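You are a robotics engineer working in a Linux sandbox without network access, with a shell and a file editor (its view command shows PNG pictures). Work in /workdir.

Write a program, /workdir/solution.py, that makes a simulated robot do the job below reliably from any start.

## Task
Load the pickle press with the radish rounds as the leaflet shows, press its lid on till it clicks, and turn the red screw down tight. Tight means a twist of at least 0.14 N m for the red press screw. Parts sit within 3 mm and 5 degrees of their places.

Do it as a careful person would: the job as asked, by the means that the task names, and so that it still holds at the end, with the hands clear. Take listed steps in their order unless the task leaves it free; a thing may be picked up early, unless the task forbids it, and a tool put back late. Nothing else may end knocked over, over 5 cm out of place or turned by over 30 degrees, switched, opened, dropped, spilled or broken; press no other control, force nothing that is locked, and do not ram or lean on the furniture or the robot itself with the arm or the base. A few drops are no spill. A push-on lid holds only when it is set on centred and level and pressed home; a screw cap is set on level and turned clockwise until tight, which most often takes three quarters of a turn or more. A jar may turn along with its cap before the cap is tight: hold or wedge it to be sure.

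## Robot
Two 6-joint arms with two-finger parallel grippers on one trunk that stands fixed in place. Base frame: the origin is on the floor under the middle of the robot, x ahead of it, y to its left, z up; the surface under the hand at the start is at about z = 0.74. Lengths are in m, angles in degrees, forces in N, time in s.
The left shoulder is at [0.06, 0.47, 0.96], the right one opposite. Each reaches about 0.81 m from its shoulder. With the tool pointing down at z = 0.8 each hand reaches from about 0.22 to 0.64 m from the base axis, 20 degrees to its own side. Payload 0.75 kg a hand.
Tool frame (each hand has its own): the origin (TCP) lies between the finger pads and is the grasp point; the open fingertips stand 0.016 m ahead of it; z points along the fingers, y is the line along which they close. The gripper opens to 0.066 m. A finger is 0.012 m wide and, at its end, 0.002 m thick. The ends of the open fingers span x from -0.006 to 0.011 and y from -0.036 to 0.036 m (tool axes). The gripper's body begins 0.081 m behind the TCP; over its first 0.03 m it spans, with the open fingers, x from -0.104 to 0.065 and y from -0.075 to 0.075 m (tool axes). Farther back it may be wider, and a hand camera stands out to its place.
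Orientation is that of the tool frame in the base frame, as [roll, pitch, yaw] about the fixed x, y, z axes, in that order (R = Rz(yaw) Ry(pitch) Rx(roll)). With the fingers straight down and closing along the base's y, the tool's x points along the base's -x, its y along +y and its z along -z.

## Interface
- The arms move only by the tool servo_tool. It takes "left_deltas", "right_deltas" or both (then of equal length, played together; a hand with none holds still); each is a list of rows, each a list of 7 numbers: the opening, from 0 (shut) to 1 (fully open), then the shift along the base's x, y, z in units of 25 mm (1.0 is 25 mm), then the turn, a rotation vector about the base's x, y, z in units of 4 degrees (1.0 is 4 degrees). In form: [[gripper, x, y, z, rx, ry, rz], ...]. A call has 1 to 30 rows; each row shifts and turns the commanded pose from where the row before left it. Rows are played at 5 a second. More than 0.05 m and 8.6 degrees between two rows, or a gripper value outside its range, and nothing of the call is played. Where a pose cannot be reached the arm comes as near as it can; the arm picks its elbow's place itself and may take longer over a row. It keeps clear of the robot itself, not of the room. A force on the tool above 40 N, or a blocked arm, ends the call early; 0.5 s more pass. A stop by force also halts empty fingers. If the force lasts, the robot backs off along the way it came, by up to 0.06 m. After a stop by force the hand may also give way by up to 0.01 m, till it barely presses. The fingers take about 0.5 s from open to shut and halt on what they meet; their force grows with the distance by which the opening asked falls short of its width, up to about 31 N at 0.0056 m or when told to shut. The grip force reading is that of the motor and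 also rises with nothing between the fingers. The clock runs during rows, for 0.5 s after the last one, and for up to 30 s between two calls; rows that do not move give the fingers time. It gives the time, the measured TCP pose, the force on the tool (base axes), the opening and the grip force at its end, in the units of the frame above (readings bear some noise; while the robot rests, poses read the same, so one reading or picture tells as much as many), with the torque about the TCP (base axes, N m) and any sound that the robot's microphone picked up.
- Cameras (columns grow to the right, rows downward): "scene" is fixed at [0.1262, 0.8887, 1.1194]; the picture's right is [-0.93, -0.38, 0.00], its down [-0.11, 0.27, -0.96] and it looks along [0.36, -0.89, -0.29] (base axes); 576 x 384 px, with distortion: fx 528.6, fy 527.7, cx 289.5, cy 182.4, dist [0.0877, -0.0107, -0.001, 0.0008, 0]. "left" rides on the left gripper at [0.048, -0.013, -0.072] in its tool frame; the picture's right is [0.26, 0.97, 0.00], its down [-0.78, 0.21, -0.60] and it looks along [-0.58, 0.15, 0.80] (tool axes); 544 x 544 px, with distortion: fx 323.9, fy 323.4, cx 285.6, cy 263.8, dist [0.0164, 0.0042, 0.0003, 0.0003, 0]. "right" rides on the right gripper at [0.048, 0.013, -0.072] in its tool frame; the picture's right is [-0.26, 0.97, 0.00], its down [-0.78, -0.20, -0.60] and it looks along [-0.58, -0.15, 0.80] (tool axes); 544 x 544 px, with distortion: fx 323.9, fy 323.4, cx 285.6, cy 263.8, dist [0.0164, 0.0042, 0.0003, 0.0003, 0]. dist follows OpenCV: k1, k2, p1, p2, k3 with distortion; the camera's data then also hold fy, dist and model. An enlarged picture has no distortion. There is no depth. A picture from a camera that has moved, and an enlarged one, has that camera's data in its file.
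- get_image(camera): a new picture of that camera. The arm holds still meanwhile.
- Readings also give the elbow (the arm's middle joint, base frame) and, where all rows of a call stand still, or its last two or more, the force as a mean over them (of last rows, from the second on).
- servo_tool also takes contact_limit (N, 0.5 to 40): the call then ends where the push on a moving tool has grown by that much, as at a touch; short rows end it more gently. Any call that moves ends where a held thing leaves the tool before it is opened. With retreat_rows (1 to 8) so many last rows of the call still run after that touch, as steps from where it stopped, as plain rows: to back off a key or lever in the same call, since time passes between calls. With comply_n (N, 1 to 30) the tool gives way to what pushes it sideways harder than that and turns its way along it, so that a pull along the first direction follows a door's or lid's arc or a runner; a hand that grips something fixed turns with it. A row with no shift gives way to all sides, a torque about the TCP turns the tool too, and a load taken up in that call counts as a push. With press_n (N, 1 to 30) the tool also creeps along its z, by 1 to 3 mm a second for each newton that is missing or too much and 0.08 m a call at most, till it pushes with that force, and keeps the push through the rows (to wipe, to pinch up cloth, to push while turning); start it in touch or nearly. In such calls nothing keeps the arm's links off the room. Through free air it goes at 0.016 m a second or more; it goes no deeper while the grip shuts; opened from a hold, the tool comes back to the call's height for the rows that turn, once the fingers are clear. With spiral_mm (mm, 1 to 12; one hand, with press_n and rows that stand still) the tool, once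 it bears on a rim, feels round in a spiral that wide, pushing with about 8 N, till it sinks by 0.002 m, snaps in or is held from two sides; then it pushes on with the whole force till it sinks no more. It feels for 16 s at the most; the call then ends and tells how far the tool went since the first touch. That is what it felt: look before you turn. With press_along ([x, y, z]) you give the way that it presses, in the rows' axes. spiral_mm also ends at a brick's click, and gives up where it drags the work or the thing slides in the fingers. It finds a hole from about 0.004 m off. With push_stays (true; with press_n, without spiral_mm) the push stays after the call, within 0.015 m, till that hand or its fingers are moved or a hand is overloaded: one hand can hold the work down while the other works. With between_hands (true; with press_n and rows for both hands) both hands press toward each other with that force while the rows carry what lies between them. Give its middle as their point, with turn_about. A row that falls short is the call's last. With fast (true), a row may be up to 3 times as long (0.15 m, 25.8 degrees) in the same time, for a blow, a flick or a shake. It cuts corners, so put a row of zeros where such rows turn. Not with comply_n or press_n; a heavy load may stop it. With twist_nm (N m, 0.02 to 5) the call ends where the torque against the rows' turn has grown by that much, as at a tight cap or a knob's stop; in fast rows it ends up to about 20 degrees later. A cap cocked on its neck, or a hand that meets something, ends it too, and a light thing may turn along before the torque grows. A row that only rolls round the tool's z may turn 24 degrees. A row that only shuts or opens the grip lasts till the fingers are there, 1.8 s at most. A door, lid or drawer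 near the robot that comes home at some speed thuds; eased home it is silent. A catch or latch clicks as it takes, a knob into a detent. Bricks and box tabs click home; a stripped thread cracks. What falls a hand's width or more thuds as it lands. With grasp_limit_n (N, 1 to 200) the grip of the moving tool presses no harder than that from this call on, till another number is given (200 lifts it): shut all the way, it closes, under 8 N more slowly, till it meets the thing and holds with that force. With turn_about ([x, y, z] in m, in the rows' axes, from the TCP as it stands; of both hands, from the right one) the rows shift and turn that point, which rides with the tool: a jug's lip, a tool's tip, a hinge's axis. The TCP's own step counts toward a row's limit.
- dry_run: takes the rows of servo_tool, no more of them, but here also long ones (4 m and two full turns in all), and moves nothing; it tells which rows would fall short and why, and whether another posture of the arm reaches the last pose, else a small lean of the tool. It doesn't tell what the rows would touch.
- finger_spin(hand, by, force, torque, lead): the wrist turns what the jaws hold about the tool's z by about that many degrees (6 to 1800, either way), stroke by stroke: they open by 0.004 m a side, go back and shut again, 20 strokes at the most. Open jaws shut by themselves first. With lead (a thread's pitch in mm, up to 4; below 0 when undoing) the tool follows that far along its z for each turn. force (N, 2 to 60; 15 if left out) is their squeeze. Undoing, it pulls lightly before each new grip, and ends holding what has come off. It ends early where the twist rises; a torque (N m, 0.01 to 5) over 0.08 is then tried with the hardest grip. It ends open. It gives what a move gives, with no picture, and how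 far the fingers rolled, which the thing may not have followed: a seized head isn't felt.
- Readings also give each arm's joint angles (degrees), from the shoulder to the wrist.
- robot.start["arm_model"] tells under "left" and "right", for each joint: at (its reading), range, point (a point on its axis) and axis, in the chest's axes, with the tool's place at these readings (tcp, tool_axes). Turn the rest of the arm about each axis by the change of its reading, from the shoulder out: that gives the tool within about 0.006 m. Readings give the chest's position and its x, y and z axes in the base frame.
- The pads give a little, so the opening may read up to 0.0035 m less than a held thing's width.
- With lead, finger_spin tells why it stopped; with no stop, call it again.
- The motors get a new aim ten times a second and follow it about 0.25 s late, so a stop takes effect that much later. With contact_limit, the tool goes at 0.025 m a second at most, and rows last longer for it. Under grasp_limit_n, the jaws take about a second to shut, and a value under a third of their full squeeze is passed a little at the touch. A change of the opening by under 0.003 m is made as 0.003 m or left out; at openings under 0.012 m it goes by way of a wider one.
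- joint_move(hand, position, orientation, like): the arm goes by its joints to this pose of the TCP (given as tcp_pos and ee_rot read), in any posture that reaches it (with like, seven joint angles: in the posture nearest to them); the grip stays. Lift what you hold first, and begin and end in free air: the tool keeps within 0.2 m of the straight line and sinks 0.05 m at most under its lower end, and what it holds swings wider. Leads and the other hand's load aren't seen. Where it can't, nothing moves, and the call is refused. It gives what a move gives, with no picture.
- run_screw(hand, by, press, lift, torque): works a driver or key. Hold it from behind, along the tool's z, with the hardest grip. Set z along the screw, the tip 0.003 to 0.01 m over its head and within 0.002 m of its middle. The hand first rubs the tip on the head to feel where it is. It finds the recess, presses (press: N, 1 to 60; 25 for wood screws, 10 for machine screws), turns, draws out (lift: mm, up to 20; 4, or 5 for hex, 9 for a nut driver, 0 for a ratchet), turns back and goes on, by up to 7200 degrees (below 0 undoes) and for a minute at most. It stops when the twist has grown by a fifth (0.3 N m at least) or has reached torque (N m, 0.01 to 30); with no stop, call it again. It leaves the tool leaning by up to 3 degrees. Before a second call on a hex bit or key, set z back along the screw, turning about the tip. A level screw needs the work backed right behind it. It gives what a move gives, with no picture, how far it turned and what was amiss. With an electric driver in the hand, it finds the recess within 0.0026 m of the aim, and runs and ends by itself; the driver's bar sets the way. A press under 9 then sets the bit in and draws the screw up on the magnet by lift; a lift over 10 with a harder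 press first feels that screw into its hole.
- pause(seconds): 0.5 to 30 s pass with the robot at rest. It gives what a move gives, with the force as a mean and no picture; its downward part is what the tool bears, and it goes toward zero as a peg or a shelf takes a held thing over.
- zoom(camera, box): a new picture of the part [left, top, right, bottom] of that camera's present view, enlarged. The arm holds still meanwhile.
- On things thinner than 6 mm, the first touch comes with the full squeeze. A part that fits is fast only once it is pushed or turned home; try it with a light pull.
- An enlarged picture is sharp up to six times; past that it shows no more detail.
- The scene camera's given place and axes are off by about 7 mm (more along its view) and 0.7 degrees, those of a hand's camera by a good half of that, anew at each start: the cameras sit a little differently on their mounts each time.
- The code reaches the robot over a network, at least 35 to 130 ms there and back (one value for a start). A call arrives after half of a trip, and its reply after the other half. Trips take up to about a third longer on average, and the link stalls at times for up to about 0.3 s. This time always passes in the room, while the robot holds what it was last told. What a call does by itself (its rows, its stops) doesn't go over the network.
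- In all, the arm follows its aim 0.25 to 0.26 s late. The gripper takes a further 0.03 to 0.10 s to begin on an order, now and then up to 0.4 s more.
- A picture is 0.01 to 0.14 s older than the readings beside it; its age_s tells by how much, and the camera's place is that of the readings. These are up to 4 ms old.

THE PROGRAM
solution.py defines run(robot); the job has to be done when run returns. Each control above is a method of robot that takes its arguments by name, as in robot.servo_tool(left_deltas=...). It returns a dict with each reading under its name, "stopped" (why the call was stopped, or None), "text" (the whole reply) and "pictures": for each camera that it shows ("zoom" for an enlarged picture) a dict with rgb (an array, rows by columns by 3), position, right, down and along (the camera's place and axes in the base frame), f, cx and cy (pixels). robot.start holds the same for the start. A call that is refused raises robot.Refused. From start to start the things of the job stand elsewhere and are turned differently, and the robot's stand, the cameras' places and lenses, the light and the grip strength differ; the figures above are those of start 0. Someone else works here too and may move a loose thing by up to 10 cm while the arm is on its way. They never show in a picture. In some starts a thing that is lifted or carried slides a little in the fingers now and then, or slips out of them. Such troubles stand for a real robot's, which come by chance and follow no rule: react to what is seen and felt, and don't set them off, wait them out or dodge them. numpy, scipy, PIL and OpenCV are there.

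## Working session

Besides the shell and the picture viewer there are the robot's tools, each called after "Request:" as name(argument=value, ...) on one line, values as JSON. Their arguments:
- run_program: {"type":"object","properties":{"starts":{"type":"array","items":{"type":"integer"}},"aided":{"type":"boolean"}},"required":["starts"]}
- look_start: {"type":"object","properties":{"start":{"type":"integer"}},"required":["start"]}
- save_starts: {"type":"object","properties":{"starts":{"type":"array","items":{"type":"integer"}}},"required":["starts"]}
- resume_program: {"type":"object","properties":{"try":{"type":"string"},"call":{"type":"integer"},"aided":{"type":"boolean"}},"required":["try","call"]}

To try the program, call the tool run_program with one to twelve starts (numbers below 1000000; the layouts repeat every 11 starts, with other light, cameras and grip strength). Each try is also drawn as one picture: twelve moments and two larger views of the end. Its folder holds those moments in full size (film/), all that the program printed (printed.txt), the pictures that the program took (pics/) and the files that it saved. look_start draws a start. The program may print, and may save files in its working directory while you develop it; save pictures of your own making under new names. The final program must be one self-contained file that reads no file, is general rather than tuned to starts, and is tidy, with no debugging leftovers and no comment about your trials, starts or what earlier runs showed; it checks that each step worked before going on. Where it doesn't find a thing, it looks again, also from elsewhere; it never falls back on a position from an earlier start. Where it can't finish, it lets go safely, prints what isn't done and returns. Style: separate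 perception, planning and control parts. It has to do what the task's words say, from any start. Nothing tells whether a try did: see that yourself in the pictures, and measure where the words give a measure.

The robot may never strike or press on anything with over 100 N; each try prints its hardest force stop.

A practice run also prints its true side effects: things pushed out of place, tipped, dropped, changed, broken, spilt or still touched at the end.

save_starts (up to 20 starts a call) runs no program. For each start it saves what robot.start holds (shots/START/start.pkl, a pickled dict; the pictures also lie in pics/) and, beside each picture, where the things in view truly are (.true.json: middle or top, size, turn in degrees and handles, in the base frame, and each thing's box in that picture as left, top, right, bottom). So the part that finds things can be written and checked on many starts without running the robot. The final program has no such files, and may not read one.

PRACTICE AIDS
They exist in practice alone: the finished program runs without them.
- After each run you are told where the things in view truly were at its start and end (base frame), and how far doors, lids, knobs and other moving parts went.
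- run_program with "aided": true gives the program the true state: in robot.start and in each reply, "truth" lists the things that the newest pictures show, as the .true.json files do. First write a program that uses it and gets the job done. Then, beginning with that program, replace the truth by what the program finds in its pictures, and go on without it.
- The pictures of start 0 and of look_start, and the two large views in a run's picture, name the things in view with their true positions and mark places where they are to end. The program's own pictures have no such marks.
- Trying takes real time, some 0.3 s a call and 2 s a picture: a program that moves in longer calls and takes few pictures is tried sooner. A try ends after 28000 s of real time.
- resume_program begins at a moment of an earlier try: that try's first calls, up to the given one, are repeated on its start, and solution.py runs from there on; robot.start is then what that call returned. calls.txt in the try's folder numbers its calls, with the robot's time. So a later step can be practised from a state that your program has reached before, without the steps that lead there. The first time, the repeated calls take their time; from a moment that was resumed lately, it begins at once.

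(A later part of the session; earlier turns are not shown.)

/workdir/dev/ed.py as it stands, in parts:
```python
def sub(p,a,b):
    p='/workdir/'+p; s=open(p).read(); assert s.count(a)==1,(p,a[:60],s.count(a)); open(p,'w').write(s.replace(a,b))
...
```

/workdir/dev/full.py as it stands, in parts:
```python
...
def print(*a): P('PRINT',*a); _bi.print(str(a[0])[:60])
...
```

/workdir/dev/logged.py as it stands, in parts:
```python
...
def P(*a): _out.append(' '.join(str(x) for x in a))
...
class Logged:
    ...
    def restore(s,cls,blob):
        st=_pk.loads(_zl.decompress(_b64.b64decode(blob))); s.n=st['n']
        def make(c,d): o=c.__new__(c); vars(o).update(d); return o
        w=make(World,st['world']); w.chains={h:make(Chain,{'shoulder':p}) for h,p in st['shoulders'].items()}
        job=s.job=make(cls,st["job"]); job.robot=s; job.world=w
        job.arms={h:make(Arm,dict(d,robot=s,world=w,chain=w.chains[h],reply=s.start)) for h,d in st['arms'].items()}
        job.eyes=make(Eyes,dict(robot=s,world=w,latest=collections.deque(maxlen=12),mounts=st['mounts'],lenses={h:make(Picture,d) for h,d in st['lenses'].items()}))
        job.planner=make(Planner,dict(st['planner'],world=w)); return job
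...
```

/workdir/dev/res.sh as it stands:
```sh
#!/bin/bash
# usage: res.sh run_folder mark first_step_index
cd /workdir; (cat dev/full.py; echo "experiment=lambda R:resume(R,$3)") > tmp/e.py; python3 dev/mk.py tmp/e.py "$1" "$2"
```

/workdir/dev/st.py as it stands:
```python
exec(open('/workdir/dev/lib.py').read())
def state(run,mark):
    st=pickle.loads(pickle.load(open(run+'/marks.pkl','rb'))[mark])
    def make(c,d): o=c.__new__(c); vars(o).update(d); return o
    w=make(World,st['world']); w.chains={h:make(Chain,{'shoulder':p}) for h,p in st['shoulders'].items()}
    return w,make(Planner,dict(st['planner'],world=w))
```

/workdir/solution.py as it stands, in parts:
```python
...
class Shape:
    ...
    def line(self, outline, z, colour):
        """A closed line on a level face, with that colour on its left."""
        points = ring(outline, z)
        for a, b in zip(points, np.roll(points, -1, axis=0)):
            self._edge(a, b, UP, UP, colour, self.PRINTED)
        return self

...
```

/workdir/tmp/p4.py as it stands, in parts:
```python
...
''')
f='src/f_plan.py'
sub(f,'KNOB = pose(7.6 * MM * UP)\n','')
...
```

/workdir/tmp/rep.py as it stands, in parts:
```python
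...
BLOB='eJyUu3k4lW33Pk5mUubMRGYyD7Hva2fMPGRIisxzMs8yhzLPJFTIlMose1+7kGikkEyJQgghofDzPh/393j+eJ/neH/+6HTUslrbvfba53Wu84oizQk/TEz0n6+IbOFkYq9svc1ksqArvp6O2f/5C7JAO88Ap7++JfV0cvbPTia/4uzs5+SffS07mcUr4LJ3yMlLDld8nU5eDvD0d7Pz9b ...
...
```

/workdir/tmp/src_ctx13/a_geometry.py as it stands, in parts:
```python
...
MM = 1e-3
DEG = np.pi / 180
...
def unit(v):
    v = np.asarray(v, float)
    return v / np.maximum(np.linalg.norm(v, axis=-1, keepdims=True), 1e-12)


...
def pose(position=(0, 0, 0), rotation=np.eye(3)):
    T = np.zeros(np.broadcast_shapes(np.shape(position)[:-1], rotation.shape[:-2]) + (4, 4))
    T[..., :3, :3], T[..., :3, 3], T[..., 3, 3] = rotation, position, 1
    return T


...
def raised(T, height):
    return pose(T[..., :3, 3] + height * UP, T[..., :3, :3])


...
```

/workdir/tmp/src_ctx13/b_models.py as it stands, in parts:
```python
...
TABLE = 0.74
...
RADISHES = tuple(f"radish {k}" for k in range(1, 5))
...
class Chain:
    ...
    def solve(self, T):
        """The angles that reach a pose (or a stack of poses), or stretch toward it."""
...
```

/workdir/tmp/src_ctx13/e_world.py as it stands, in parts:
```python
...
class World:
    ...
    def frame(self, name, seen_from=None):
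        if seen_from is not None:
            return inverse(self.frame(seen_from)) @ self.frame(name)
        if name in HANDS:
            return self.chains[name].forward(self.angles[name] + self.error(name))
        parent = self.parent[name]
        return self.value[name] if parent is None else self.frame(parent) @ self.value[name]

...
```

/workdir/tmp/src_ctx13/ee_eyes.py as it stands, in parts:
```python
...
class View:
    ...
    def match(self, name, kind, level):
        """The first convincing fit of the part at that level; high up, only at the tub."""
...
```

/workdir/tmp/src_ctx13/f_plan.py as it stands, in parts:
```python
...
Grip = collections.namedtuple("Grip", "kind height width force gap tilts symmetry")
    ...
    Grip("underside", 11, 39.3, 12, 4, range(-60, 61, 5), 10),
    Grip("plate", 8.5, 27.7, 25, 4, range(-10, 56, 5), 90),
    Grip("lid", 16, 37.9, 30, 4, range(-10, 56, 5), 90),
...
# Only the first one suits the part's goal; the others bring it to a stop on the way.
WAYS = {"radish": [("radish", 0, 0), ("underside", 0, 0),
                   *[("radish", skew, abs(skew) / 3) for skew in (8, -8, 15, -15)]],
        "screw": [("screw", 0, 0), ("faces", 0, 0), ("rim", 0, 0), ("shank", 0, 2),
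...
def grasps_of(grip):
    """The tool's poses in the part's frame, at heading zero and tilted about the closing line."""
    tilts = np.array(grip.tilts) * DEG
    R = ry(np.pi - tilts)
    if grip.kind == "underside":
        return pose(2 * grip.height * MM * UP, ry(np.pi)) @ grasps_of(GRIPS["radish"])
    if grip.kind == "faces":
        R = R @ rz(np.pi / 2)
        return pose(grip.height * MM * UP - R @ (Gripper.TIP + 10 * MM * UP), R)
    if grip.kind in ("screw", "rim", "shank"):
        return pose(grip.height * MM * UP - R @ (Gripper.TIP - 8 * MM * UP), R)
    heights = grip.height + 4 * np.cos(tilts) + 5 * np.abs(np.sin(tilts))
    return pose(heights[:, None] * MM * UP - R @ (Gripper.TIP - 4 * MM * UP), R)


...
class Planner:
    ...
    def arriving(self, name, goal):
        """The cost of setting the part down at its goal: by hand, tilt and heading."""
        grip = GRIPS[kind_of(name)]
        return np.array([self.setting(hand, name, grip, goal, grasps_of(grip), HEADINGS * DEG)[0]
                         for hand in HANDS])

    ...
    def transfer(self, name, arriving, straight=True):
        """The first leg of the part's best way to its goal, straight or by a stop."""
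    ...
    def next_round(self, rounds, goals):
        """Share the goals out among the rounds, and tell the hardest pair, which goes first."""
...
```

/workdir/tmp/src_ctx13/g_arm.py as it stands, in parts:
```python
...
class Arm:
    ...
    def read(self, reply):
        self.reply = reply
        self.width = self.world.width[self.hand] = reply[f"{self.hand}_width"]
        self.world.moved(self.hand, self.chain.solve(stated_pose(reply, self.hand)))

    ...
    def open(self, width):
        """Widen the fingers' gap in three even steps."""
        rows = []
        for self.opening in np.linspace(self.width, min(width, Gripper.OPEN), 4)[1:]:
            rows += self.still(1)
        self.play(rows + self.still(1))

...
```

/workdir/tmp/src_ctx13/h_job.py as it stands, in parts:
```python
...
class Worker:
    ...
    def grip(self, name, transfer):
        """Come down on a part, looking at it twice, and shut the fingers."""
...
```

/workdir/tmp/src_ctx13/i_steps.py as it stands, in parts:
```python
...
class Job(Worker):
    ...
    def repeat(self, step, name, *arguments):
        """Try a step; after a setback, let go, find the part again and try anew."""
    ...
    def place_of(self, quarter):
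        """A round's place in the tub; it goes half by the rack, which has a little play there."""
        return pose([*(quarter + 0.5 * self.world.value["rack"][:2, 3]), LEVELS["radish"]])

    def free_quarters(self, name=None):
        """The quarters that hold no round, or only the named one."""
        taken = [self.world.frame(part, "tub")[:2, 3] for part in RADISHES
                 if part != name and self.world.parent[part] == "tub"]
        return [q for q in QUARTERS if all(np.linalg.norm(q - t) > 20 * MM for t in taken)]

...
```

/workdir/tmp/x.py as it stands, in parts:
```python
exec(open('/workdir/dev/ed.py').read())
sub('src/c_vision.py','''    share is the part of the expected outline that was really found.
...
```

```bash
cd /workdir && sed -n 60,185p src/b_models.py; cat dev/ed.py; cat dev/mk.py; grep -n -A12 "lay_round radish 4" runs/066_start257/out.txt | head -60; sed -n 1,60p runs/066_start257/out.txt
```

```text
def camera_of(hand):
    return f"{hand} camera"


class Gripper:
    """The gripper's solids in the tool frame, at a given opening."""
    OPEN = 66 * MM
    TIP = np.array([2.5, 0, 16]) * MM
    # The corners of three boxes: the rail, the small camera, and the motor with the big camera.
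    BODY = np.array([[[-28, -77, -110], [28, 77, -79]], [[0, -27, -100], [65, 27, -74]],
                     [[-115, -28, -230], [30, 28, -100]]]) * MM

    def __init__(self, width):
        self.half = width / 2
        self.hull = np.concatenate(
            [list(itertools.product(*box.T)) for box in self.BODY]
            + [self.finger(side, h) * MM for side in (1, -1) for h in (0, 18, 36, 54, 74)])

    def finger(self, side, height):
        """A finger's cross-section so many millimetres above its tip, anticlockwise."""
        inner = self.half / MM + 0.09 * height
        outer = self.half / MM + min(1.5 + 0.435 * height, 25)
        corners = np.array([[7.5 + 0.2 * height, outer], [-2.5 - 0.37 * height, outer],
                            [-2.5 - 0.34 * height, inner], [7.5 + 0.29 * height, inner]])
        return ring(corners if side > 0 else corners[::-1] * [1, -1], 16 - height)

    def fingers(self):
        """The fingers' ends, which the hand's own camera sees."""
        shape = Shape()
        for side in (1, -1):
            shape.loft([self.finger(side, 38), self.finger(side, 0)], "dark", faint=0)
        return shape.done()

    def screens(self, whole):
        """Triangles that hide what lies behind the fingers, or the whole hand."""
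        shape = Shape()
        for side in (1, -1):
            rings = [self.finger(side, h) for h in (88, 54, 0)]
            rings[0][[0, 3], 0] += 6
            shape.loft(rings, "dark", shows=False)
        for low, high in self.BODY / MM if whole else ():
            shape.prism(oblong(*(high - low)[:2] / 2) + (high + low)[:2] / 2, low[2], high[2],
                        "dark", shows=False)
        return shape.triangles

    def distance(self, points):
        """About how far points in the tool frame lie outside the gripper."""
        x, y, z = np.ascontiguousarray(np.moveaxis(points, -1, 0), np.float32)
        height, side = np.minimum(16 * MM - z, 74 * MM), np.abs(y) - np.float32(self.half)
        finger = [0.95 * np.maximum(x - 7.5 * MM - 0.27 * height, -2.5 * MM - 0.36 * height - x),
                  0.92 * np.maximum(side - np.minimum(1.5 * MM + 0.435 * height, 25 * MM),
                                    0.09 * height - side), -height]
        boxes = [[np.maximum(low - v, v - high) for v, low, high in zip((x, y, z), *box)]
                 for box in self.BODY.astype(np.float32)]
        return np.sqrt(np.min([sum(np.maximum(gap, 0) ** 2 for gap in gaps)
                               for gaps in [finger] + boxes], 0))


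class Chain:
    """An arm's joints: waist, shoulder, elbow, forearm roll, wrist pitch, wrist roll."""
    UPPER = np.array([0.06, 0.0, 0.3])
    FOREARM = 0.3
    HAND = 0.2
    SHIFT = np.arctan2(UPPER[0], UPPER[2])
    LOWEST = np.array([-120, -95, SHIFT / DEG + 18, -120, 20, -165]) * DEG
    HIGHEST = np.array([120, 68, 160, 120, 120, 165]) * DEG

    def __init__(self, model, chest):
        self.shoulder = np.add(chest, model["point"][1])

    def forward(self, q):
        forearm = rz(q[0]) @ ry(q[1] + q[2])
        tool = forearm @ rz(q[3]) @ ry(q[4]) @ rz(q[5])
        return pose(self.shoulder + rz(q[0]) @ ry(q[1]) @ self.UPPER
                    + self.FOREARM * forearm[:, 2] + self.HAND * tool[:, 2], tool)

    def solve(self, T):
        """The angles that reach a pose (or a stack of poses), or stretch toward it."""
        x, y, z = np.moveaxis(T[..., :3, 3] - self.HAND * T[..., :3, 2] - self.shoulder, -1, 0)
        upper = np.hypot(self.UPPER[0], self.UPPER[2])
        bend = np.arccos(np.clip((x * x + y * y + z * z - upper ** 2 - self.FOREARM ** 2)
                                 / (2 * upper * self.FOREARM), -1, np.cos(10 * DEG)))
        slant = np.arctan2(np.hypot(x, y), z) - np.arctan2(self.FOREARM * np.sin(bend),
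                                                           upper + self.FOREARM * np.cos(bend))
        waist = np.arctan2(y, x)
        W = ry(-slant - bend) @ rz(-waist) @ T[..., :3, :3]
        return np.stack([waist, slant - self.SHIFT, bend + self.SHIFT,
                         np.arctan2(W[..., 1, 2], W[..., 0, 2]),
                         np.arccos(np.clip(W[..., 2, 2], -1, 1)),
                         np.arctan2(W[..., 2, 1], -W[..., 2, 0])], -1)

    def slopes(self, q):
        """The tool's step for a step of each joint."""
        here = self.forward(q)
        return np.stack([offset(self.forward(q + step), here) / 1e-6
                         for step in 1e-6 * np.eye(6)], 1)

    def forearm(self, q):
        """Points from the elbow to the wrist."""
        return self.shoulder + (ry(q[1]) @ self.UPPER + np.linspace(0, self.FOREARM, 5)[:, None]
                                * ry(q[1] + q[2])[:, 2]) @ rz(q[0]).T

    def torques(self, q):
        """What the weight of the links puts on the joints, per unit of a link's weight."""
        def energy(angles):
            elbow, middle = self.forearm(angles)[[0, 2], 2]
            return elbow / 2 + middle + carry(self.forward(angles), [-0.01, 0, -0.12])[2]

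        return (energy(q) - np.array([energy(q + step) for step in 1e-6 * np.eye(6)])) / 1e-6

    def allows(self, q):
        return ((q > self.LOWEST) & (q < self.HIGHEST)).all(-1)

    def bearing(self, point):
        """The direction in which the arm reaches out to that point."""
        return np.arctan2(*(point - self.shoulder)[1::-1])


def stated_pose(reply, hand):
    turned = Rotation.from_euler("xyz", reply[f"{hand}_ee_rot"], degrees=True)
    return pose(reply[f"{hand}_tcp_pos"], turned.as_matrix())


def tool_pose(position, bearing, tilt=0.0, roll=0.0):
    """Fingers down, then tilted outward along the bearing; the camera rides on the near side."""
    return pose(position, rz(bearing) @ ry(np.pi - tilt) @ rz(roll))
def sub(p,a,b):
    p='/workdir/'+p; s=open(p).read(); assert s.count(a)==1,(p,a[:60],s.count(a)); open(p,'w').write(s.replace(a,b))
def cut(p,a,b,new):
    p='/workdir/'+p; s=open(p).read(); i=s.index(a); j=s.index(b,i) if b else len(s); open(p,'w').write(s[:i]+new+s[j:])
# usage: mk.py dev/eN.py [run_folder mark]  -> solution.py
import sys,glob,pickle,base64,zlib
src=[open(f).read().rstrip('\n')+'\n' for f in sorted(glob.glob('/workdir/src/*.py'))]
s='\n\n'.join(src)
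if len(sys.argv)>1:
    blob=None
    if len(sys.argv)>3:
        m=pickle.load(open(sys.argv[2]+'/marks.pkl','rb'))[sys.argv[3]]; blob=base64.b64encode(zlib.compress(m)).decode(); print('resume at call',pickle.loads(m)['n'])
    s=s.replace('\ndef run(robot):','\ndef real_run(robot):')+'\n'+open('/workdir/dev/logged.py').read()+f'\nBLOB={blob!r}\n'+open(sys.argv[1]).read()
compile(s,'solution.py','exec')
open('/workdir/solution.py','w').write(s)
82:MARK lay_round radish 4 call 72
83-[72] TAKE radish 4 4.6 right radish head 40 vert 22 
84-    [74] right sees radish 4: False 0/144 s=0 [0. 0. 0. 0. 0. 0.]
85-    [74] right sees radish 4: False 1/141 s=2 [-4.4  4.2  0.8  1.9  1.5  3.6]
86-    [74] right sees radish 4: False 1/141 s=2 [-4.4  4.2  0.8  1.9  1.5  3.6]
87-PRINT the radish 4 is not where it was; trying again
88-[74] LET_GO
89-[76] RELOCATE radish 4
90-    [78] right sees tub: True 73/73 s=0 [ 0.1  0.6 -0.3 -0.1  0.  -0. ]
91-    [78] right sees rack: True 58/70 s=1 [-0.   0.3 -0.2 -0.1 -0.  -0. ]
92-    [78] right sees screw: True 44/44 s=1 [ 0.5  0.2 -0.1  0.2  0.5 -0.2]
93-    [78] right sees radish 2: True 71/88 s=0 [ 0.2  0.   0.  -0.1  0.2  0.1]
94-[78] TAKE radish 4 inf left radish head 0 vert 57 
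[2] FINGERS left 1.00 0.95 [-2.1 -1.7 -1.7  0.  -0.1  0.1]
[5] FINGERS right 1.00 0.93 [-0.9 -3.1 -6.5 -0.   0.1  0.5]
[6] SURVEY
    [10] left sees plate: True 100/100 s=1 [-1.1 -1.8 -3.2  0.1 -0.   0.1]
    [10] left sees lid: True 70/71 s=1 [ 0.1  0.   0.  -0.1 -0.3 -0.1]
    [12] left sees plate: True 42/42 s=0 [-0.6  0.  -0.2  0.  -0.   0. ]
    [12] left sees lid: True 78/78 s=1 [ 0.2  0.3 -1.1 -0.1  0.  -0. ]
    [17] right sees rack: True 102/102 s=9 [  9.7 -10.9  -3.9  -0.2   0.4   0.2]
    [17] right sees plate: True 81/81 s=2 [ 1.7 15.8 14.3  0.  -0.6  0.9]
    [17] right sees lid: True 23/23 s=0 [-0.1 -0.   0.1  0.  -0.   0.1]
    [17] right sees screw: True 28/28 s=1 [-1.3 -0.5  1.7 -0.3 -0.  -0.6]
    [17] right sees radish 1: True 42/42 s=2 [-0.1  0.7  0.  -0.  -0.8 -0.7]
    [17] right sees radish 2: True 65/65 s=5 [ 0.3  0.9 -2.9  2.3 -0.9 -0.7]
    [17] right sees radish 3: True 45/46 s=1 [-0.  -0.3 -2.7  1.4 -0.9 -0.7]
    [17] right sees radish 4: True 35/37 s=1 [ 0.3  0.1  0.4  0.  -1.3 -1. ]
    [19] right sees tub: True 74/75 s=1 [ 0.7 -0.4 -1.2  0.   0.1  0. ]
    [19] right sees screw: True 34/34 s=1 [-0.2 -0.8 -0.9  0.1  0.5 -0.1]
    [19] right sees radish 3: True 69/69 s=15 [ 0.2  0.9 -3.9  3.2  0.5  0.3]
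    [19] right sees radish 4: True 49/50 s=3 [ 0.2  0.  -0.8  1.9  0.8  0.6]
MARK insert rack call 19
[19] TAKE rack 0.0 right rack head 0 vert 0 
    [21] right sees tub: True 40/40 s=1 [ 1.1  1.   0.3 -0.1  0.  -0.1]
    [21] right sees rack: True 138/140 s=1 [-0.7 -0.4  0.5  0.3 -0.1  0. ]
    [21] right sees plate: True 47/47 s=4 [-0.8  0.   1.3  0.4 -0.1  0.2]
    [23] right sees rack: True 122/122 s=1 [-0.2  0.1 -0.1  0.1 -0.1 -0. ]
[25]   follows True [ 1.3 -0.2  0.3  0.1 -0.2 -0.1]
    [28] right sees rack: True 87/99 s=1 [-1.   0.4  0.1 -0.2 -0.1  0.3]
[28]   took 0.003 [-0.4  0.1  0.3 -0.1  0.1  0.2]
    [30] right sees rack: True 98/99 s=0 [ 0.  -0.   0.   0.1  0.   0. ]
    [30] right sees plate: True 14/20 s=0 [ 0.4  0.9 -0.1 -0.1  0.   0. ]
    [32] left sees tub: True 137/166 s=6 [ 0.2 -0.7 -1.5  0.5  0.4  0.1]
    [33] left sees tub: True 135/167 s=1 [-0.1  0.1 -0.5  0.1  0.   0.1]
    [33] left sees rack: True 119/175 s=2 [-0.3  0.1  1.2  0.1  0.3 -0. ]
    [36] left sees tub: True 137/151 s=11 [-0.5  0.1  0.2  0.4 -0.2 -0.1]
    [36] left sees rack: True 120/199 s=7 [ 1.4  0.5  0.7 -0.1 -0.   0.3]
    [37] right sees rack: True 98/99 s=0 [ 0.   0.  -0.   0.1 -0.   0.1]
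[39]   follows True [-0.9 -0.6  0.3 -0.1  0.1 -0.1]
    [41] right sees rack: True 61/99 s=0 [-0.   0.  -0.   0.1 -0.1 -0. ]
[41]   rests True [-0.2  1.3  2.5 -0.1 -0.1 -0.1]
    [46] right sees tub: True 137/139 s=1 [ 0.5 -0.7 -0.6  0.   0.1  0.1]
    [46] right sees rack: True 134/148 s=3 [ 0.3  1.6  0.4 -0.3  0.1  0.1]
    [46] right sees plate: True 45/45 s=2 [-0.3  0.9  0.8 -0.1 -0.1  0.1]
    [46] right sees lid: True 79/79 s=3 [ 0.5 -0.1  0.6  0.1 -0.2 -0. ]
    [46] right sees screw: True 21/21 s=2 [-0.4  0.9 -0.7 -0.  -0.2 -0.2]
    [46] right sees radish 3: True 115/120 s=4 [-0.  -0.1  0.8  1.1  1.   0.5]
    [47] right sees rack: True 136/150 s=0 [ 0.   0.1  0.  -0.   0.   0. ]
[47]   inspect {'rack': True} [array([ 1. ,  0.9,  4.2,  0.1, -0.3, 90. ])]
[47]   rests True [ 1.   0.9  0.4  0.3 -0.1  0. ]
MARK lay_round radish 2 call 47
[47] TAKE radish 2 4.0 right radish head 110 vert 8 
    [49] right sees tub: True 79/79 s=7 [ 2.  -0.1 -0.9  0.  -0.1 -0.1]
    [49] right sees plate: True 37/38 s=1 [-0.4  0.1  0.1  0.  -0.1  0. ]
    [49] right sees radish 1: True 64/90 s=6 [ 0.4  1.  -0.2 -1.   1.5  1.6]
    [49] right sees radish 2: True 132/132 s=1 [ 0.3 -0.3  0.5 -0.7  0.5  0.6]
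    [51] right sees radish 2: True 147/150 s=1 [ 0.5  0.   0.  -0.2  0.2  0.2]
[52]   follows True [ 0.8 -0.2  0.7  0.1  0.1 -0. ]
    [55] right sees radish 2: True 141/146 s=1 [-1.  -0.4 -1.1 -0.   0.2 -0.2]
[55]   took 0.0381 [-0.3  0.8  0.5  0.1  0.1 -0.4]
    [57] right sees tub: True 18/23 s=3 [-1.4  1.6 -0.1 -0.   0.1 -0.2]
    [57] right sees rack: True 77/104 s=1 [ 0.5  0.6  0.7 -0.1 -0.2  0.1]
```

```bash
cd /workdir && export OMP_NUM_THREADS=1 && rm -rf tmp/src_ctx14 && cp -r src tmp/src_ctx14 && python3 - <<'E'
exec(open('/workdir/dev/ed.py').read())
sub('src/f_plan.py','''    Grip("plate", 8.5,''','''    Grip("edge", 10, 37, 12, 4, range(30, 61, 5), 10),
    Grip("plate", 8.5,''')
sub('src/f_plan.py','''("underside", 0, 0),
''','''("underside", 0, 0), ("edge", 0, 5),
''')
sub('src/f_plan.py','''    if grip.kind == "faces":
        R = R @''','''    if grip.kind == "edge":
        return pose([-13 * MM, 0, 0]) @ grasps_of(grip._replace(kind="radish"))
    if grip.kind == "faces":
        R = R @''')
E
cat > tmp/t.py <<'E'
exec(open('/workdir/dev/st.py').read())
w,p=state('runs/066_start257','lay_round radish 4')
n='radish 4'
arr=p.arriving(n,w.frame('tub')@pose([0.028,0.028,0.0155]))
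for r in (0.70,0.72,0.73,0.735,0.739,0.742,0.745,0.75):
    d=unit(np.array([0.663-0.06,-0.042+0.47]))
    w.value[n]=pose([*(np.array([0.06,-0.47])+r*d),TABLE])
    t=p.transfer(n,arr)
    T=w.frame(n)@t.grasp
    print(r,round(t.cost,1),t.hand,t.grip.kind,round(np.arccos(-T[2,2])/DEG),np.round(w.chains[t.hand].solve(T)/DEG),t.stop is not None)
E
python3 tmp/t.py
```

```text
0.7 9.8 right radish 35 [36. 65. 44. -6. 36. 10.] True
0.72 11.9 right radish 45 [ 32.  67.  45.  29.  27. -39.] True
0.73 15.9 right edge 40 [37. 68. 42. -8. 31. 12.] True
0.735 17.6 right edge 45 [ 34.  66.  47.  11.  22. -14.] True
0.739 18.0 right edge 45 [ 34.  67.  44.  10.  24. -14.] True
0.742 inf left radish 60 [-33.  80.  21. -37. 128. -43.] False
0.745 inf left radish 60 [-33.  80.  21. -37. 128. -42.] False
0.75 inf left radish 60 [-32.  80.  21. -36. 128. -42.] False
```

```bash
cd /workdir && dev/res.sh runs/066_start257 'lay_round radish 4' 2 && sed -n 1,30p dev/logged.py | head -50; grep -n "def load_rounds" -A8 src/i_steps.py | head -3
```

```text
resume at call 72
import pickle as _pk, time as _tm, base64 as _b64, zlib as _zl, traceback as _tb
np.set_printoptions(precision=2,suppress=True,linewidth=200)
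_out=[]
def P(*a): _out.append(' '.join(str(x) for x in a))
def U(T,S=None): return np.round(offset(T,np.eye(4) if S is None else S)/sigmas(1,1),1)
class Logged:
    def __init__(s,r):
        s._r=r; s.start=r.start; s.Refused=r.Refused; s.log=[]; s.n=0; s.tag=None; s.marks={}
        s.log.append(s._strip(r.start,'start',{}))
    def _strip(s,r,name,k):
        e={a:b for a,b in r.items() if a!='pictures'}; e['name']=name; e['args']=k; e['n']=s.n; e['tag']=s.tag
        e['pics']={c:{a:b for a,b in p.items() if a!='rgb'} for c,p in r.get('pictures',{}).items()}
        return e
    def __getattr__(s,name):
        f=getattr(s._r,name)
        def g(**k):
            r=f(**k); s.n+=1; s.log.append(s._strip(r,name,k))
            odd={a:b for a,b in r.items() if b is not None and not a.startswith(('left_','right_','chest')) and a not in('text','time','pictures','truth','taken') and 'joints allow' not in a and 'times; it has' not in a}
            if odd: P(f'  [{s.n}] {name}',odd)
            return r
        return g
    def mark(s,job,label):
        st={'n':s.n,'world':{k:v for k,v in vars(job.world).items() if k!='chains'},'shoulders':{h:c.shoulder for h,c in job.world.chains.items()},
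            'arms':{h:{k:v for k,v in vars(a).items() if k not in('robot','world','chain','reply')} for h,a in job.arms.items()},
            'mounts':job.eyes.mounts,'lenses':{h:{k:v for k,v in vars(l).items() if k not in('rgb','smooth','open')} for h,l in job.eyes.lenses.items()},
            'planner':{k:v for k,v in vars(job.planner).items() if k!='world'},'job':{k:v for k,v in vars(job).items() if k not in('robot','world','arms','eyes','planner')}}
        s.marks[label]=_pk.dumps(st); P(f'MARK {label} call {s.n}')
    def restore(s,cls,blob):
        st=_pk.loads(_zl.decompress(_b64.b64decode(blob))); s.n=st['n']
        def make(c,d): o=c.__new__(c); vars(o).update(d); return o
106:    def load_rounds(self):
107-        world, rounds = self.world, list(RADISHES)
108-        while rounds:
```

Request:
resume_program(try="066_start257", call=72)

```text
start 257: the program ran to its end; ended at 161 s after 0 calls; force stops 0; side effects: none; picture: runs/067_start257/film.png
truly, at the start (base frame, m): pickle press tub middle [0.453, -0.055, 0.773], turned -90.0 degrees; drain rack middle [0.314, -0.051, 0.753], turned -95.0 degrees; pressure plate middle [0.401, 0.082, 0.751], turned -4.0 degrees; radish round middle [0.281, -0.158, 0.759], turned -94.0 degrees; radish round middle [0.35, -0.162, 0.759], turned -94.0 degrees; radish round middle [0.465, -0.19, 0.759], turned -97.0 degrees; radish round middle [0.613, -0.119, 0.751], turned 125.0 degrees; pickle press lid middle [0.593, 0.125, 0.757], turned 176.0 degrees; red press screw middle [0.622, -0.21, 0.761], turned -108.0 degrees; steel tea infuser middle [0.283, -0.28, 0.762], turned -90.0 degrees; blue guest cup middle [0.423, -0.28, 0.773], turned -90.0 degrees; tea ball middle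 [0.353, -0.28, 0.751], turned -90.0 degrees; radish dish middle [0.384, -0.164, 0.744], turned -94.0 degrees; wooden saucer middle [0.523, -0.28, 0.746], turned -90.0 degrees; pink napkin middle [0.367, -0.48, 0.746], its own corners [[0.253, -0.389, 0.744], [0.266, -0.633, 0.753], [0.369, -0.406, 0.745], [0.502, -0.374, 0.744]], 66% lying open; blue cup lid middle [0.62, -0.31, 0.755], turned -90.0 degrees
truly, at the end (base frame, m): pickle press tub middle [0.451, -0.056, 0.773], turned -90.0 degrees; drain rack middle [0.452, -0.055, 0.756], turned -90.0 degrees; pressure plate middle [0.401, 0.082, 0.751], turned -4.0 degrees; radish round middle [0.281, -0.158, 0.759], turned -94.0 degrees; radish round middle [0.479, -0.027, 0.761], turned 157.0 degrees; radish round middle [0.465, -0.19, 0.759], turned -97.0 degrees; radish round middle [0.613, -0.119, 0.751], turned 125.0 degrees; pickle press lid middle [0.593, 0.125, 0.757], turned 176.0 degrees; red press screw middle [0.622, -0.21, 0.761], turned -108.0 degrees; radish dish middle [0.384, -0.164, 0.744], turned -94.0 degrees; screw holder middle [0.565, 0.02, 0.755], turned -90.0 degrees; blue guest cup middle [0.423, -0.28, 0.773], turned -90.0 degrees; tea ball middle [0.353, -0.28, 0.751], turned -90.0 degrees; wooden saucer middle [0.523, -0.28, 0.746], turned -90.0 degrees; steel tea infuser middle [0.283, -0.28, 0.762], turned -90.0 degrees; blue cup lid middle [0.62, -0.31, 0.755], turned -90.0 degrees
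tion.py", line 1339, in next_round
    best = min(itertools.
```

```bash
cd /workdir && cat > tmp/e2.py <<'E'
def experiment(R):
    job=R.restore(Job,BLOB); world=job.world
    rounds=[n for n in RADISHES if world.parent[n] is None]
    try:
        while rounds:
            quarters=job.free_quarters()
            index,quarter=job.planner.next_round(rounds,[world.frame("tub")@raised(job.place_of(q),job.DROP) for q in quarters])
            job.repeat(job.lay_round,rounds.pop(index),quarters[quarter]); break
    finally: P('END',R.n)
E
cat dev/full.py tmp/e2.py > tmp/e.py; python3 dev/mk.py tmp/e.py runs/066_start257 'lay_round radish 4'
```

```text
resume at call 72
```

Request:
resume_program(try="066_start257", call=72)

```text
start 257: the program ran to its end; ended at 268 s after 46 calls; force stops 0; side effects: none; picture: runs/068_start257/film.png
truly, at the start (base frame, m): pickle press tub middle [0.453, -0.055, 0.773], turned -90.0 degrees; drain rack middle [0.314, -0.051, 0.753], turned -95.0 degrees; pressure plate middle [0.401, 0.082, 0.751], turned -4.0 degrees; radish round middle [0.281, -0.158, 0.759], turned -94.0 degrees; radish round middle [0.35, -0.162, 0.759], turned -94.0 degrees; radish round middle [0.465, -0.19, 0.759], turned -97.0 degrees; radish round middle [0.613, -0.119, 0.751], turned 125.0 degrees; pickle press lid middle [0.593, 0.125, 0.757], turned 176.0 degrees; red press screw middle [0.622, -0.21, 0.761], turned -108.0 degrees; steel tea infuser middle [0.283, -0.28, 0.762], turned -90.0 degrees; blue guest cup middle [0.423, -0.28, 0.773], turned -90.0 degrees; tea ball middle [0.353, -0.28, 0.751], turned -90.0 degrees; radish dish middle [0.384, -0.164, 0.744], turned -94.0 degrees; wooden saucer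 middle [0.523, -0.28, 0.746], turned -90.0 degrees; pink napkin middle [0.367, -0.48, 0.746], its own corners [[0.253, -0.389, 0.744], [0.266, -0.633, 0.753], [0.369, -0.406, 0.745], [0.502, -0.374, 0.744]], 66% lying open; blue cup lid middle [0.62, -0.31, 0.755], turned -90.0 degrees
truly, at the end (base frame, m): pickle press tub middle [0.451, -0.056, 0.773], turned -90.0 degrees; drain rack middle [0.452, -0.054, 0.756], turned -90.0 degrees; pressure plate middle [0.401, 0.082, 0.751], turned -4.0 degrees; radish round middle [0.281, -0.158, 0.759], turned -94.0 degrees; radish round middle [0.479, -0.027, 0.761], turned 157.0 degrees; radish round middle [0.465, -0.19, 0.759], turned -97.0 degrees; radish round middle [0.479, -0.083, 0.761], turned -68.0 degrees; pickle press lid middle [0.593, 0.125, 0.757], turned 176.0 degrees; red press screw middle [0.622, -0.21, 0.761], turned -108.0 degrees; radish dish middle [0.384, -0.164, 0.744], turned -94.0 degrees; screw holder middle [0.565, 0.02, 0.755], turned -90.0 degrees; blue guest cup middle [0.423, -0.28, 0.773], turned -90.0 degrees; tea ball middle [0.353, -0.28, 0.751], turned -90.0 degrees; steel tea infuser middle [0.283, -0.28, 0.762], turned -90.0 degrees; wooden saucer middle [0.523, -0.28, 0.746], turned -90.0 degrees; blue cup lid middle [0.62, -0.31, 0.755], turned -90.0 degrees
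the radish 4 is not where it was; trying again
```

```bash
cd /workdir && grep -v " sees " runs/068_start257/out.txt; grep "sees radish 4" runs/068_start257/out.txt | head -20
```

```text
MARK lay_round radish 4 call 72
[72] TAKE radish 4 4.6 right radish head 40 vert 22 
PRINT the radish 4 is not where it was; trying again
[74] LET_GO
[76] RELOCATE radish 4
[78] TAKE radish 4 18.7 right edge head 30 vert 47 stop
[84]   follows True [-1.1  0.  -1.2 -0.1  0.4 -0.1]
[87]   took 0.0351 [ 2.2  1.3 -0.8  0.2 -0.  -0.3]
[87] PUT_DOWN right
[94] TAKE radish 4 4.6 right radish head -170 vert 20 
[100]   follows True [-0.1 -0.3 -0.  -0.1  0.1  0.1]
[103]   took 0.0378 [-0.9 -0.1  0.2  0.1  0.2  0.6]
[118]   inspect {'radish 4': True} [array([ 28.7, -27.2,  10.4,  -0.1,  -0.5,  -0. ])]
RAD right 15.9 -0.2 -20.0 5.3 3.3 0.1 0.2 -0.1 -1.0 1.7 True
[118]   rests True [ 0.1  0.2 -0.1 -0.1 -0.5 -0. ]
END 118
    [74] right sees radish 4: False 0/143 s=0 [0. 0. 0. 0. 0. 0.]
    [74] right sees radish 4: False 3/141 s=2 [-1.8  4.7  1.6  3.7  1.5  2.7]
    [74] right sees radish 4: False 3/141 s=2 [-1.8  4.7  1.6  3.7  1.5  2.7]
    [80] right sees radish 4: True 120/127 s=3 [-0.5 -0.9  2.7  1.6 -0.5 -0.7]
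    [82] right sees radish 4: True 81/122 s=2 [ 0.1 -0.3  1.3  0.1 -0.1  0. ]
    [87] right sees radish 4: True 64/86 s=3 [-0.   0.  -2.7  0.   0.4 -0.2]
    [90] right sees radish 4: True 82/108 s=17 [ 0.8  0.   0.4 -0.8 -0.1 -0.3]
    [94] right sees radish 4: True 113/114 s=3 [-0.5 -0.3  3.3 -0.4 -2.2  0.5]
    [97] right sees radish 4: True 138/140 s=3 [ 0.9 -0.   1.1  0.8  0.1 -0.3]
    [99] right sees radish 4: True 130/149 s=1 [ 0.1 -0.2  0.1  0.3 -0.4  0.4]
    [103] right sees radish 4: True 136/145 s=1 [ 0.7 -0.8 -1.1  0.3 -0.3  0.6]
    [106] right sees radish 4: True 123/144 s=0 [-0.1  0.  -0.1 -0.1 -0.3 -0. ]
    [110] right sees radish 4: True 128/144 s=1 [ 0.  -0.1  0.2  0.1 -0.5  0.4]
    [112] right sees radish 4: True 120/143 s=1 [ 0.1 -0.   0.4 -0.3 -1.1  0.9]
    [117] right sees radish 4: True 66/77 s=1 [ 0.2 -0.   0.4 -0.2 -0.  -0. ]
    [118] right sees radish 4: True 65/77 s=0 [-0.1 -0.1  0.3  0.  -0.1 -0. ]
```

```bash
cd /workdir && grep -n -B14 -A12 "couldn't close" runs/066_start259/out.txt
```

```text
17-    [17] right sees radish 2: True 61/61 s=1 [ 0.3  0.9 -1.9  0.1  0.   0. ]
18-    [17] right sees radish 3: True 67/67 s=4 [ 0.3  0.8 -2.4  1.2 -0.8 -0.6]
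19-    [17] right sees radish 4: True 35/35 s=1 [ 0.8  0.9  4.  -0.1 -0.2 -0.2]
20-    [19] right sees tub: True 81/81 s=1 [ 0.4  0.1 -0.9  0.1  0.2  0.1]
21-    [19] right sees screw: True 44/45 s=2 [-0.1  0.1 -0.1  0.8  0.1 -0.3]
22-    [19] right sees radish 4: True 44/44 s=2 [ 0.  -0.1  0.1  1.5  0.7  0.5]
23-MARK insert rack call 19
24-[19] TAKE rack 0.0 right rack head 0 vert 0 
25-    [21] right sees tub: True 51/58 s=5 [-0.2 -1.   1.7  0.1  0.3  0.6]
26-    [21] right sees rack: True 179/179 s=6 [-0.1 -0.1  0.1 -0.2 -0.3 -0.4]
27-    [21] right sees plate: True 35/35 s=3 [-0.   0.5  0.7  0.1 -0.1 -0.1]
28-    [23] right sees rack: False 24/156 s=97 [ 1.7  3.4  2.2 -0.4 -0.1 -1. ]
29-    [23] right sees rack: True 76/156 s=16 [16.2 -0.2  0.2 -0.1  0.1 -1. ]
30-[25]   follows True [-0.9 -0.1  0.5  0.1  0.1 -0.2]
31:PRINT the fingers couldn't close on the rack; trying again
32-[26] LET_GO
33-[28] RELOCATE rack
34-    [30] right sees tub: True 55/55 s=0 [-0.5  0.1  0.1 -0.  -0.1 -0. ]
35-    [30] right sees plate: True 75/75 s=2 [-0.3 -0.3  1.   0.1 -0.1 -0.1]
36-    [30] right sees lid: True 74/74 s=1 [-0.   0.3  0.1 -0.  -0.1 -0. ]
37-    [30] right sees screw: True 56/56 s=1 [-0.1  0.4 -0.5 -0.4 -0.2 -0.2]
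38-    [30] right sees radish 2: True 78/78 s=2 [ 0.7  0.5 -1.2 -0.9  0.1  0.1]
39-    [30] right sees radish 3: True 62/62 s=2 [ 0.3  0.2 -1.2 -0.  -0.8 -0.4]
40-[30] TAKE rack 0.4 right rack head 0 vert 10 
41-    [32] right sees tub: True 47/49 s=4 [-0.1 -0.4 -1.2 -0.1 -0.1  0.3]
42-    [32] right sees rack: True 176/176 s=0 [-0.5 -0.3  0.4  0.1 -0.  -0.1]
43-    [32] right sees plate: True 33/33 s=0 [-0.2  0.1  0.2  0.   0.  -0. ]
```

```bash
cd /workdir && python3 - <<'E'
import glob,re,collections
takes=collections.Counter(); slips=collections.Counter(); runs=0; sl=[]
for f in sorted(glob.glob('runs/*/out.txt')):
    n=int(f.split('/')[1][:3])
    if n<38: continue
    t=open(f).read()
    if 'CHAOS' in t or 'SURVEY' not in t[:600]: continue
    runs+=1; last=None
    for l in t.splitlines():
        m=re.match(r'\[(\d+)\] TAKE (\w+)( \d)? (\S+) (\w+) (\w+) head (\S+) vert (\d+)',l)
        if m: last=m
        if '  took' in l: takes[last.group(6)]+=1; took=l
        if 'slipped out' in l: slips[last.group(6)]+=1; sl.append((f.split('/')[1],last.group(0)))
print(runs); print({k:(slips[k],v) for k,v in takes.items()})
for s in sl: print(s)
E
grep -n -B22 -A6 "slipped out" runs/055_start231/out.txt | cut -c1-150
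```

```text
89
{'rack': (3, 91), 'radish': (8, 381), 'plate': (2, 152), 'lid': (1, 76), 'faces': (2, 52), 'screw': (0, 77), 'shank': (0, 6), 'underside': (0, 2)}
('038_start142', '[17] TAKE rack 0.0 left rack head 180 vert 0')
('038_start144', '[174] TAKE radish 4 5.1 right radish head -10 vert 5')
('038_start144', '[276] TAKE screw 6.0 right faces head 30 vert 33')
('040_start152', '[231] TAKE plate 2.5 left plate head -80 vert 0')
('040_start157', '[205] TAKE plate 2.6 left plate head 180 vert 5')
('042_start164', '[315] TAKE radish 2 4.7 left radish head -40 vert 27')
('051_start152', '[165] TAKE radish 4 4.2 left radish head 130 vert 4')
('052_start223', '[217] TAKE radish 2 4.4 right radish head 0 vert 2')
('052_start224', '[17] TAKE rack 0.0 right rack head 0 vert 0')
('052_start224', '[42] TAKE rack 0.0 right rack head 0 vert 1')
('055_start231', '[271] TAKE screw 5.2 left faces head -10 vert 12')
('057_start233', '[127] TAKE radish 4 3.9 right radish head 90 vert 23')
('057_start233', '[145] TAKE radish 4 3.9 right radish head 90 vert 23')
('057_start233', '[233] TAKE radish 1 3.5 right radish head 0 vert 1')
('061_start251', '[82] TAKE radish 3 4.6 left radish head -20 vert 22')
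('066_start263', '[288] TAKE lid 0.0 left lid head 0 vert 0')
360-[254]   rests True [-0.7  0.5  2.1  0.   0.1  0. ]
361-    [259] left sees lid: True 136/136 s=3 [-0.2  0.3 -2.3 -0.3  0.1  0.1]
362-    [260] left sees lid: True 127/127 s=1 [ 0.  -0.4  0.1  0.   0.   0. ]
363-[260]   inspect {'lid': True} [array([-0. ,  0. , 60.2,  0. , -0.2, -0. ])]
364-[260]   rests True [-0.   0.   0.9  0.  -0.2 -0. ]
365-MARK press_lid lid call 260
366-    [262] left sees lid: True 120/120 s=1 [-0.4  0.8  0.  -0.1 -0.  -0.2]
367-[266]   bear 12 None [-3.0, 2.5, 12.2] [ 0.5 -2.   0.6]
368-[267]   bear 16 None [-0.4, 1.5, 16.2] [ 0.6 -2.   0.4]
369-[268]   bear 20 None [5.0, -6.1, 21.4] [ 0.8 -2.1  0.3]
370-  [269] servo_tool {'heard': 'snap'}
371-[269]   bear 24 None [6.3, -4.7, 24.5] [ 1.  -1.6 -0.7]
372-MARK stand_screw screw call 271
373-[271] TAKE screw 5.2 left faces head -10 vert 12 stop
374-    [273] left sees screw: True 73/91 s=6 [-0.1  2.4 -0.9  0.1 -0.2 -0.2]
375-    [275] left sees screw: True 73/92 s=4 [ 0.2  0.8 -1.4  0.1  0.2 -0.1]
376-[276]   follows True [ 0.2 -0.7  1.4 -0.  -0.1 -0. ]
377-    [279] left sees screw: True 53/74 s=3 [ 0.4  2.   1.  -0.1  2.   1.9]
378-[279]   took 0.0151 [ 1.   0.5  1.7  2.4 -0.2 -0.8]
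379-[279] PUT_DOWN left
380-  [280] servo_tool {'stopped': 'stopped in row 5 (left hand): the held thing left the tool; the commanded pose is now the measured one', 'stopped 
381-  [281] pause {'heard': 'thud'}
382:PRINT the screw slipped out of the fingers; trying again
383-[281] LET_GO
384-[281] RELOCATE screw
385-    [283] left sees lid: True 48/48 s=1 [-0.4 -0.  -1.  -0.1 -0.2  0.2]
386-    [287] right sees lid: True 76/76 s=2 [-0.7 -1.1  0.7 -0.1 -0.1  0.1]
387-    [291] left sees lid: True 125/125 s=2 [-0.2 -0.4  0.9  0.1 -0.1 -0. ]
388-    [294] right sees lid: True 110/110 s=2 [ 0.2 -0.7  0.7 -0.1  0.   0.1]
```

```bash
cd /workdir && python3 - <<'E'
exec(open('/workdir/dev/ed.py').read())
sub('src/f_plan.py','''    """The tool's poses in the part's frame, at heading zero and tilted about the closing line."""
''','''    """The tool's poses in the part's frame, at heading zero and tilted about the closing line.

    A round that lies upside down is taken from its underside, one at the limit
    of reach by its near edge. The screw is taken by its knob's lobes, from
    behind or from the side (rim), by the knob's faces, or by its shank.
    """
''')
E
python3 dev/mk.py && awk 'length>100' solution.py | wc -l && wc -l solution.py && python3 -m pyflakes solution.py 2>&1 | head; cp solution.py tmp/plain_v2.py; cat dev/chk.py
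```

```text
0
2311 solution.py
python3.13: No module named pyflakes
# usage: chk.py < lines "start tubx tuby yaw | rackx racky | platex platey | rx ry ..." (mm)
import sys,numpy as np
for l in sys.stdin:
    if not l.strip(): continue
    a,rack,plate,r=[np.array(p.split(),float) for p in l.split('|')]
    c,y=a[1:3],np.radians(a[3]); R=np.array([[np.cos(y),-np.sin(y)],[np.sin(y),np.cos(y)]])
    p=(r.reshape(-1,2)-c)@R; m=p-28*np.sign(p); k=(rack-c)@R
    print(int(a[0]),'rounds',np.round(np.linalg.norm(m,axis=1),1),'from rack',np.round(np.linalg.norm(m-k,axis=1),1),'rack %.1f plate %.1f'%(np.linalg.norm(rack-c),np.linalg.norm(plate-c)))
```

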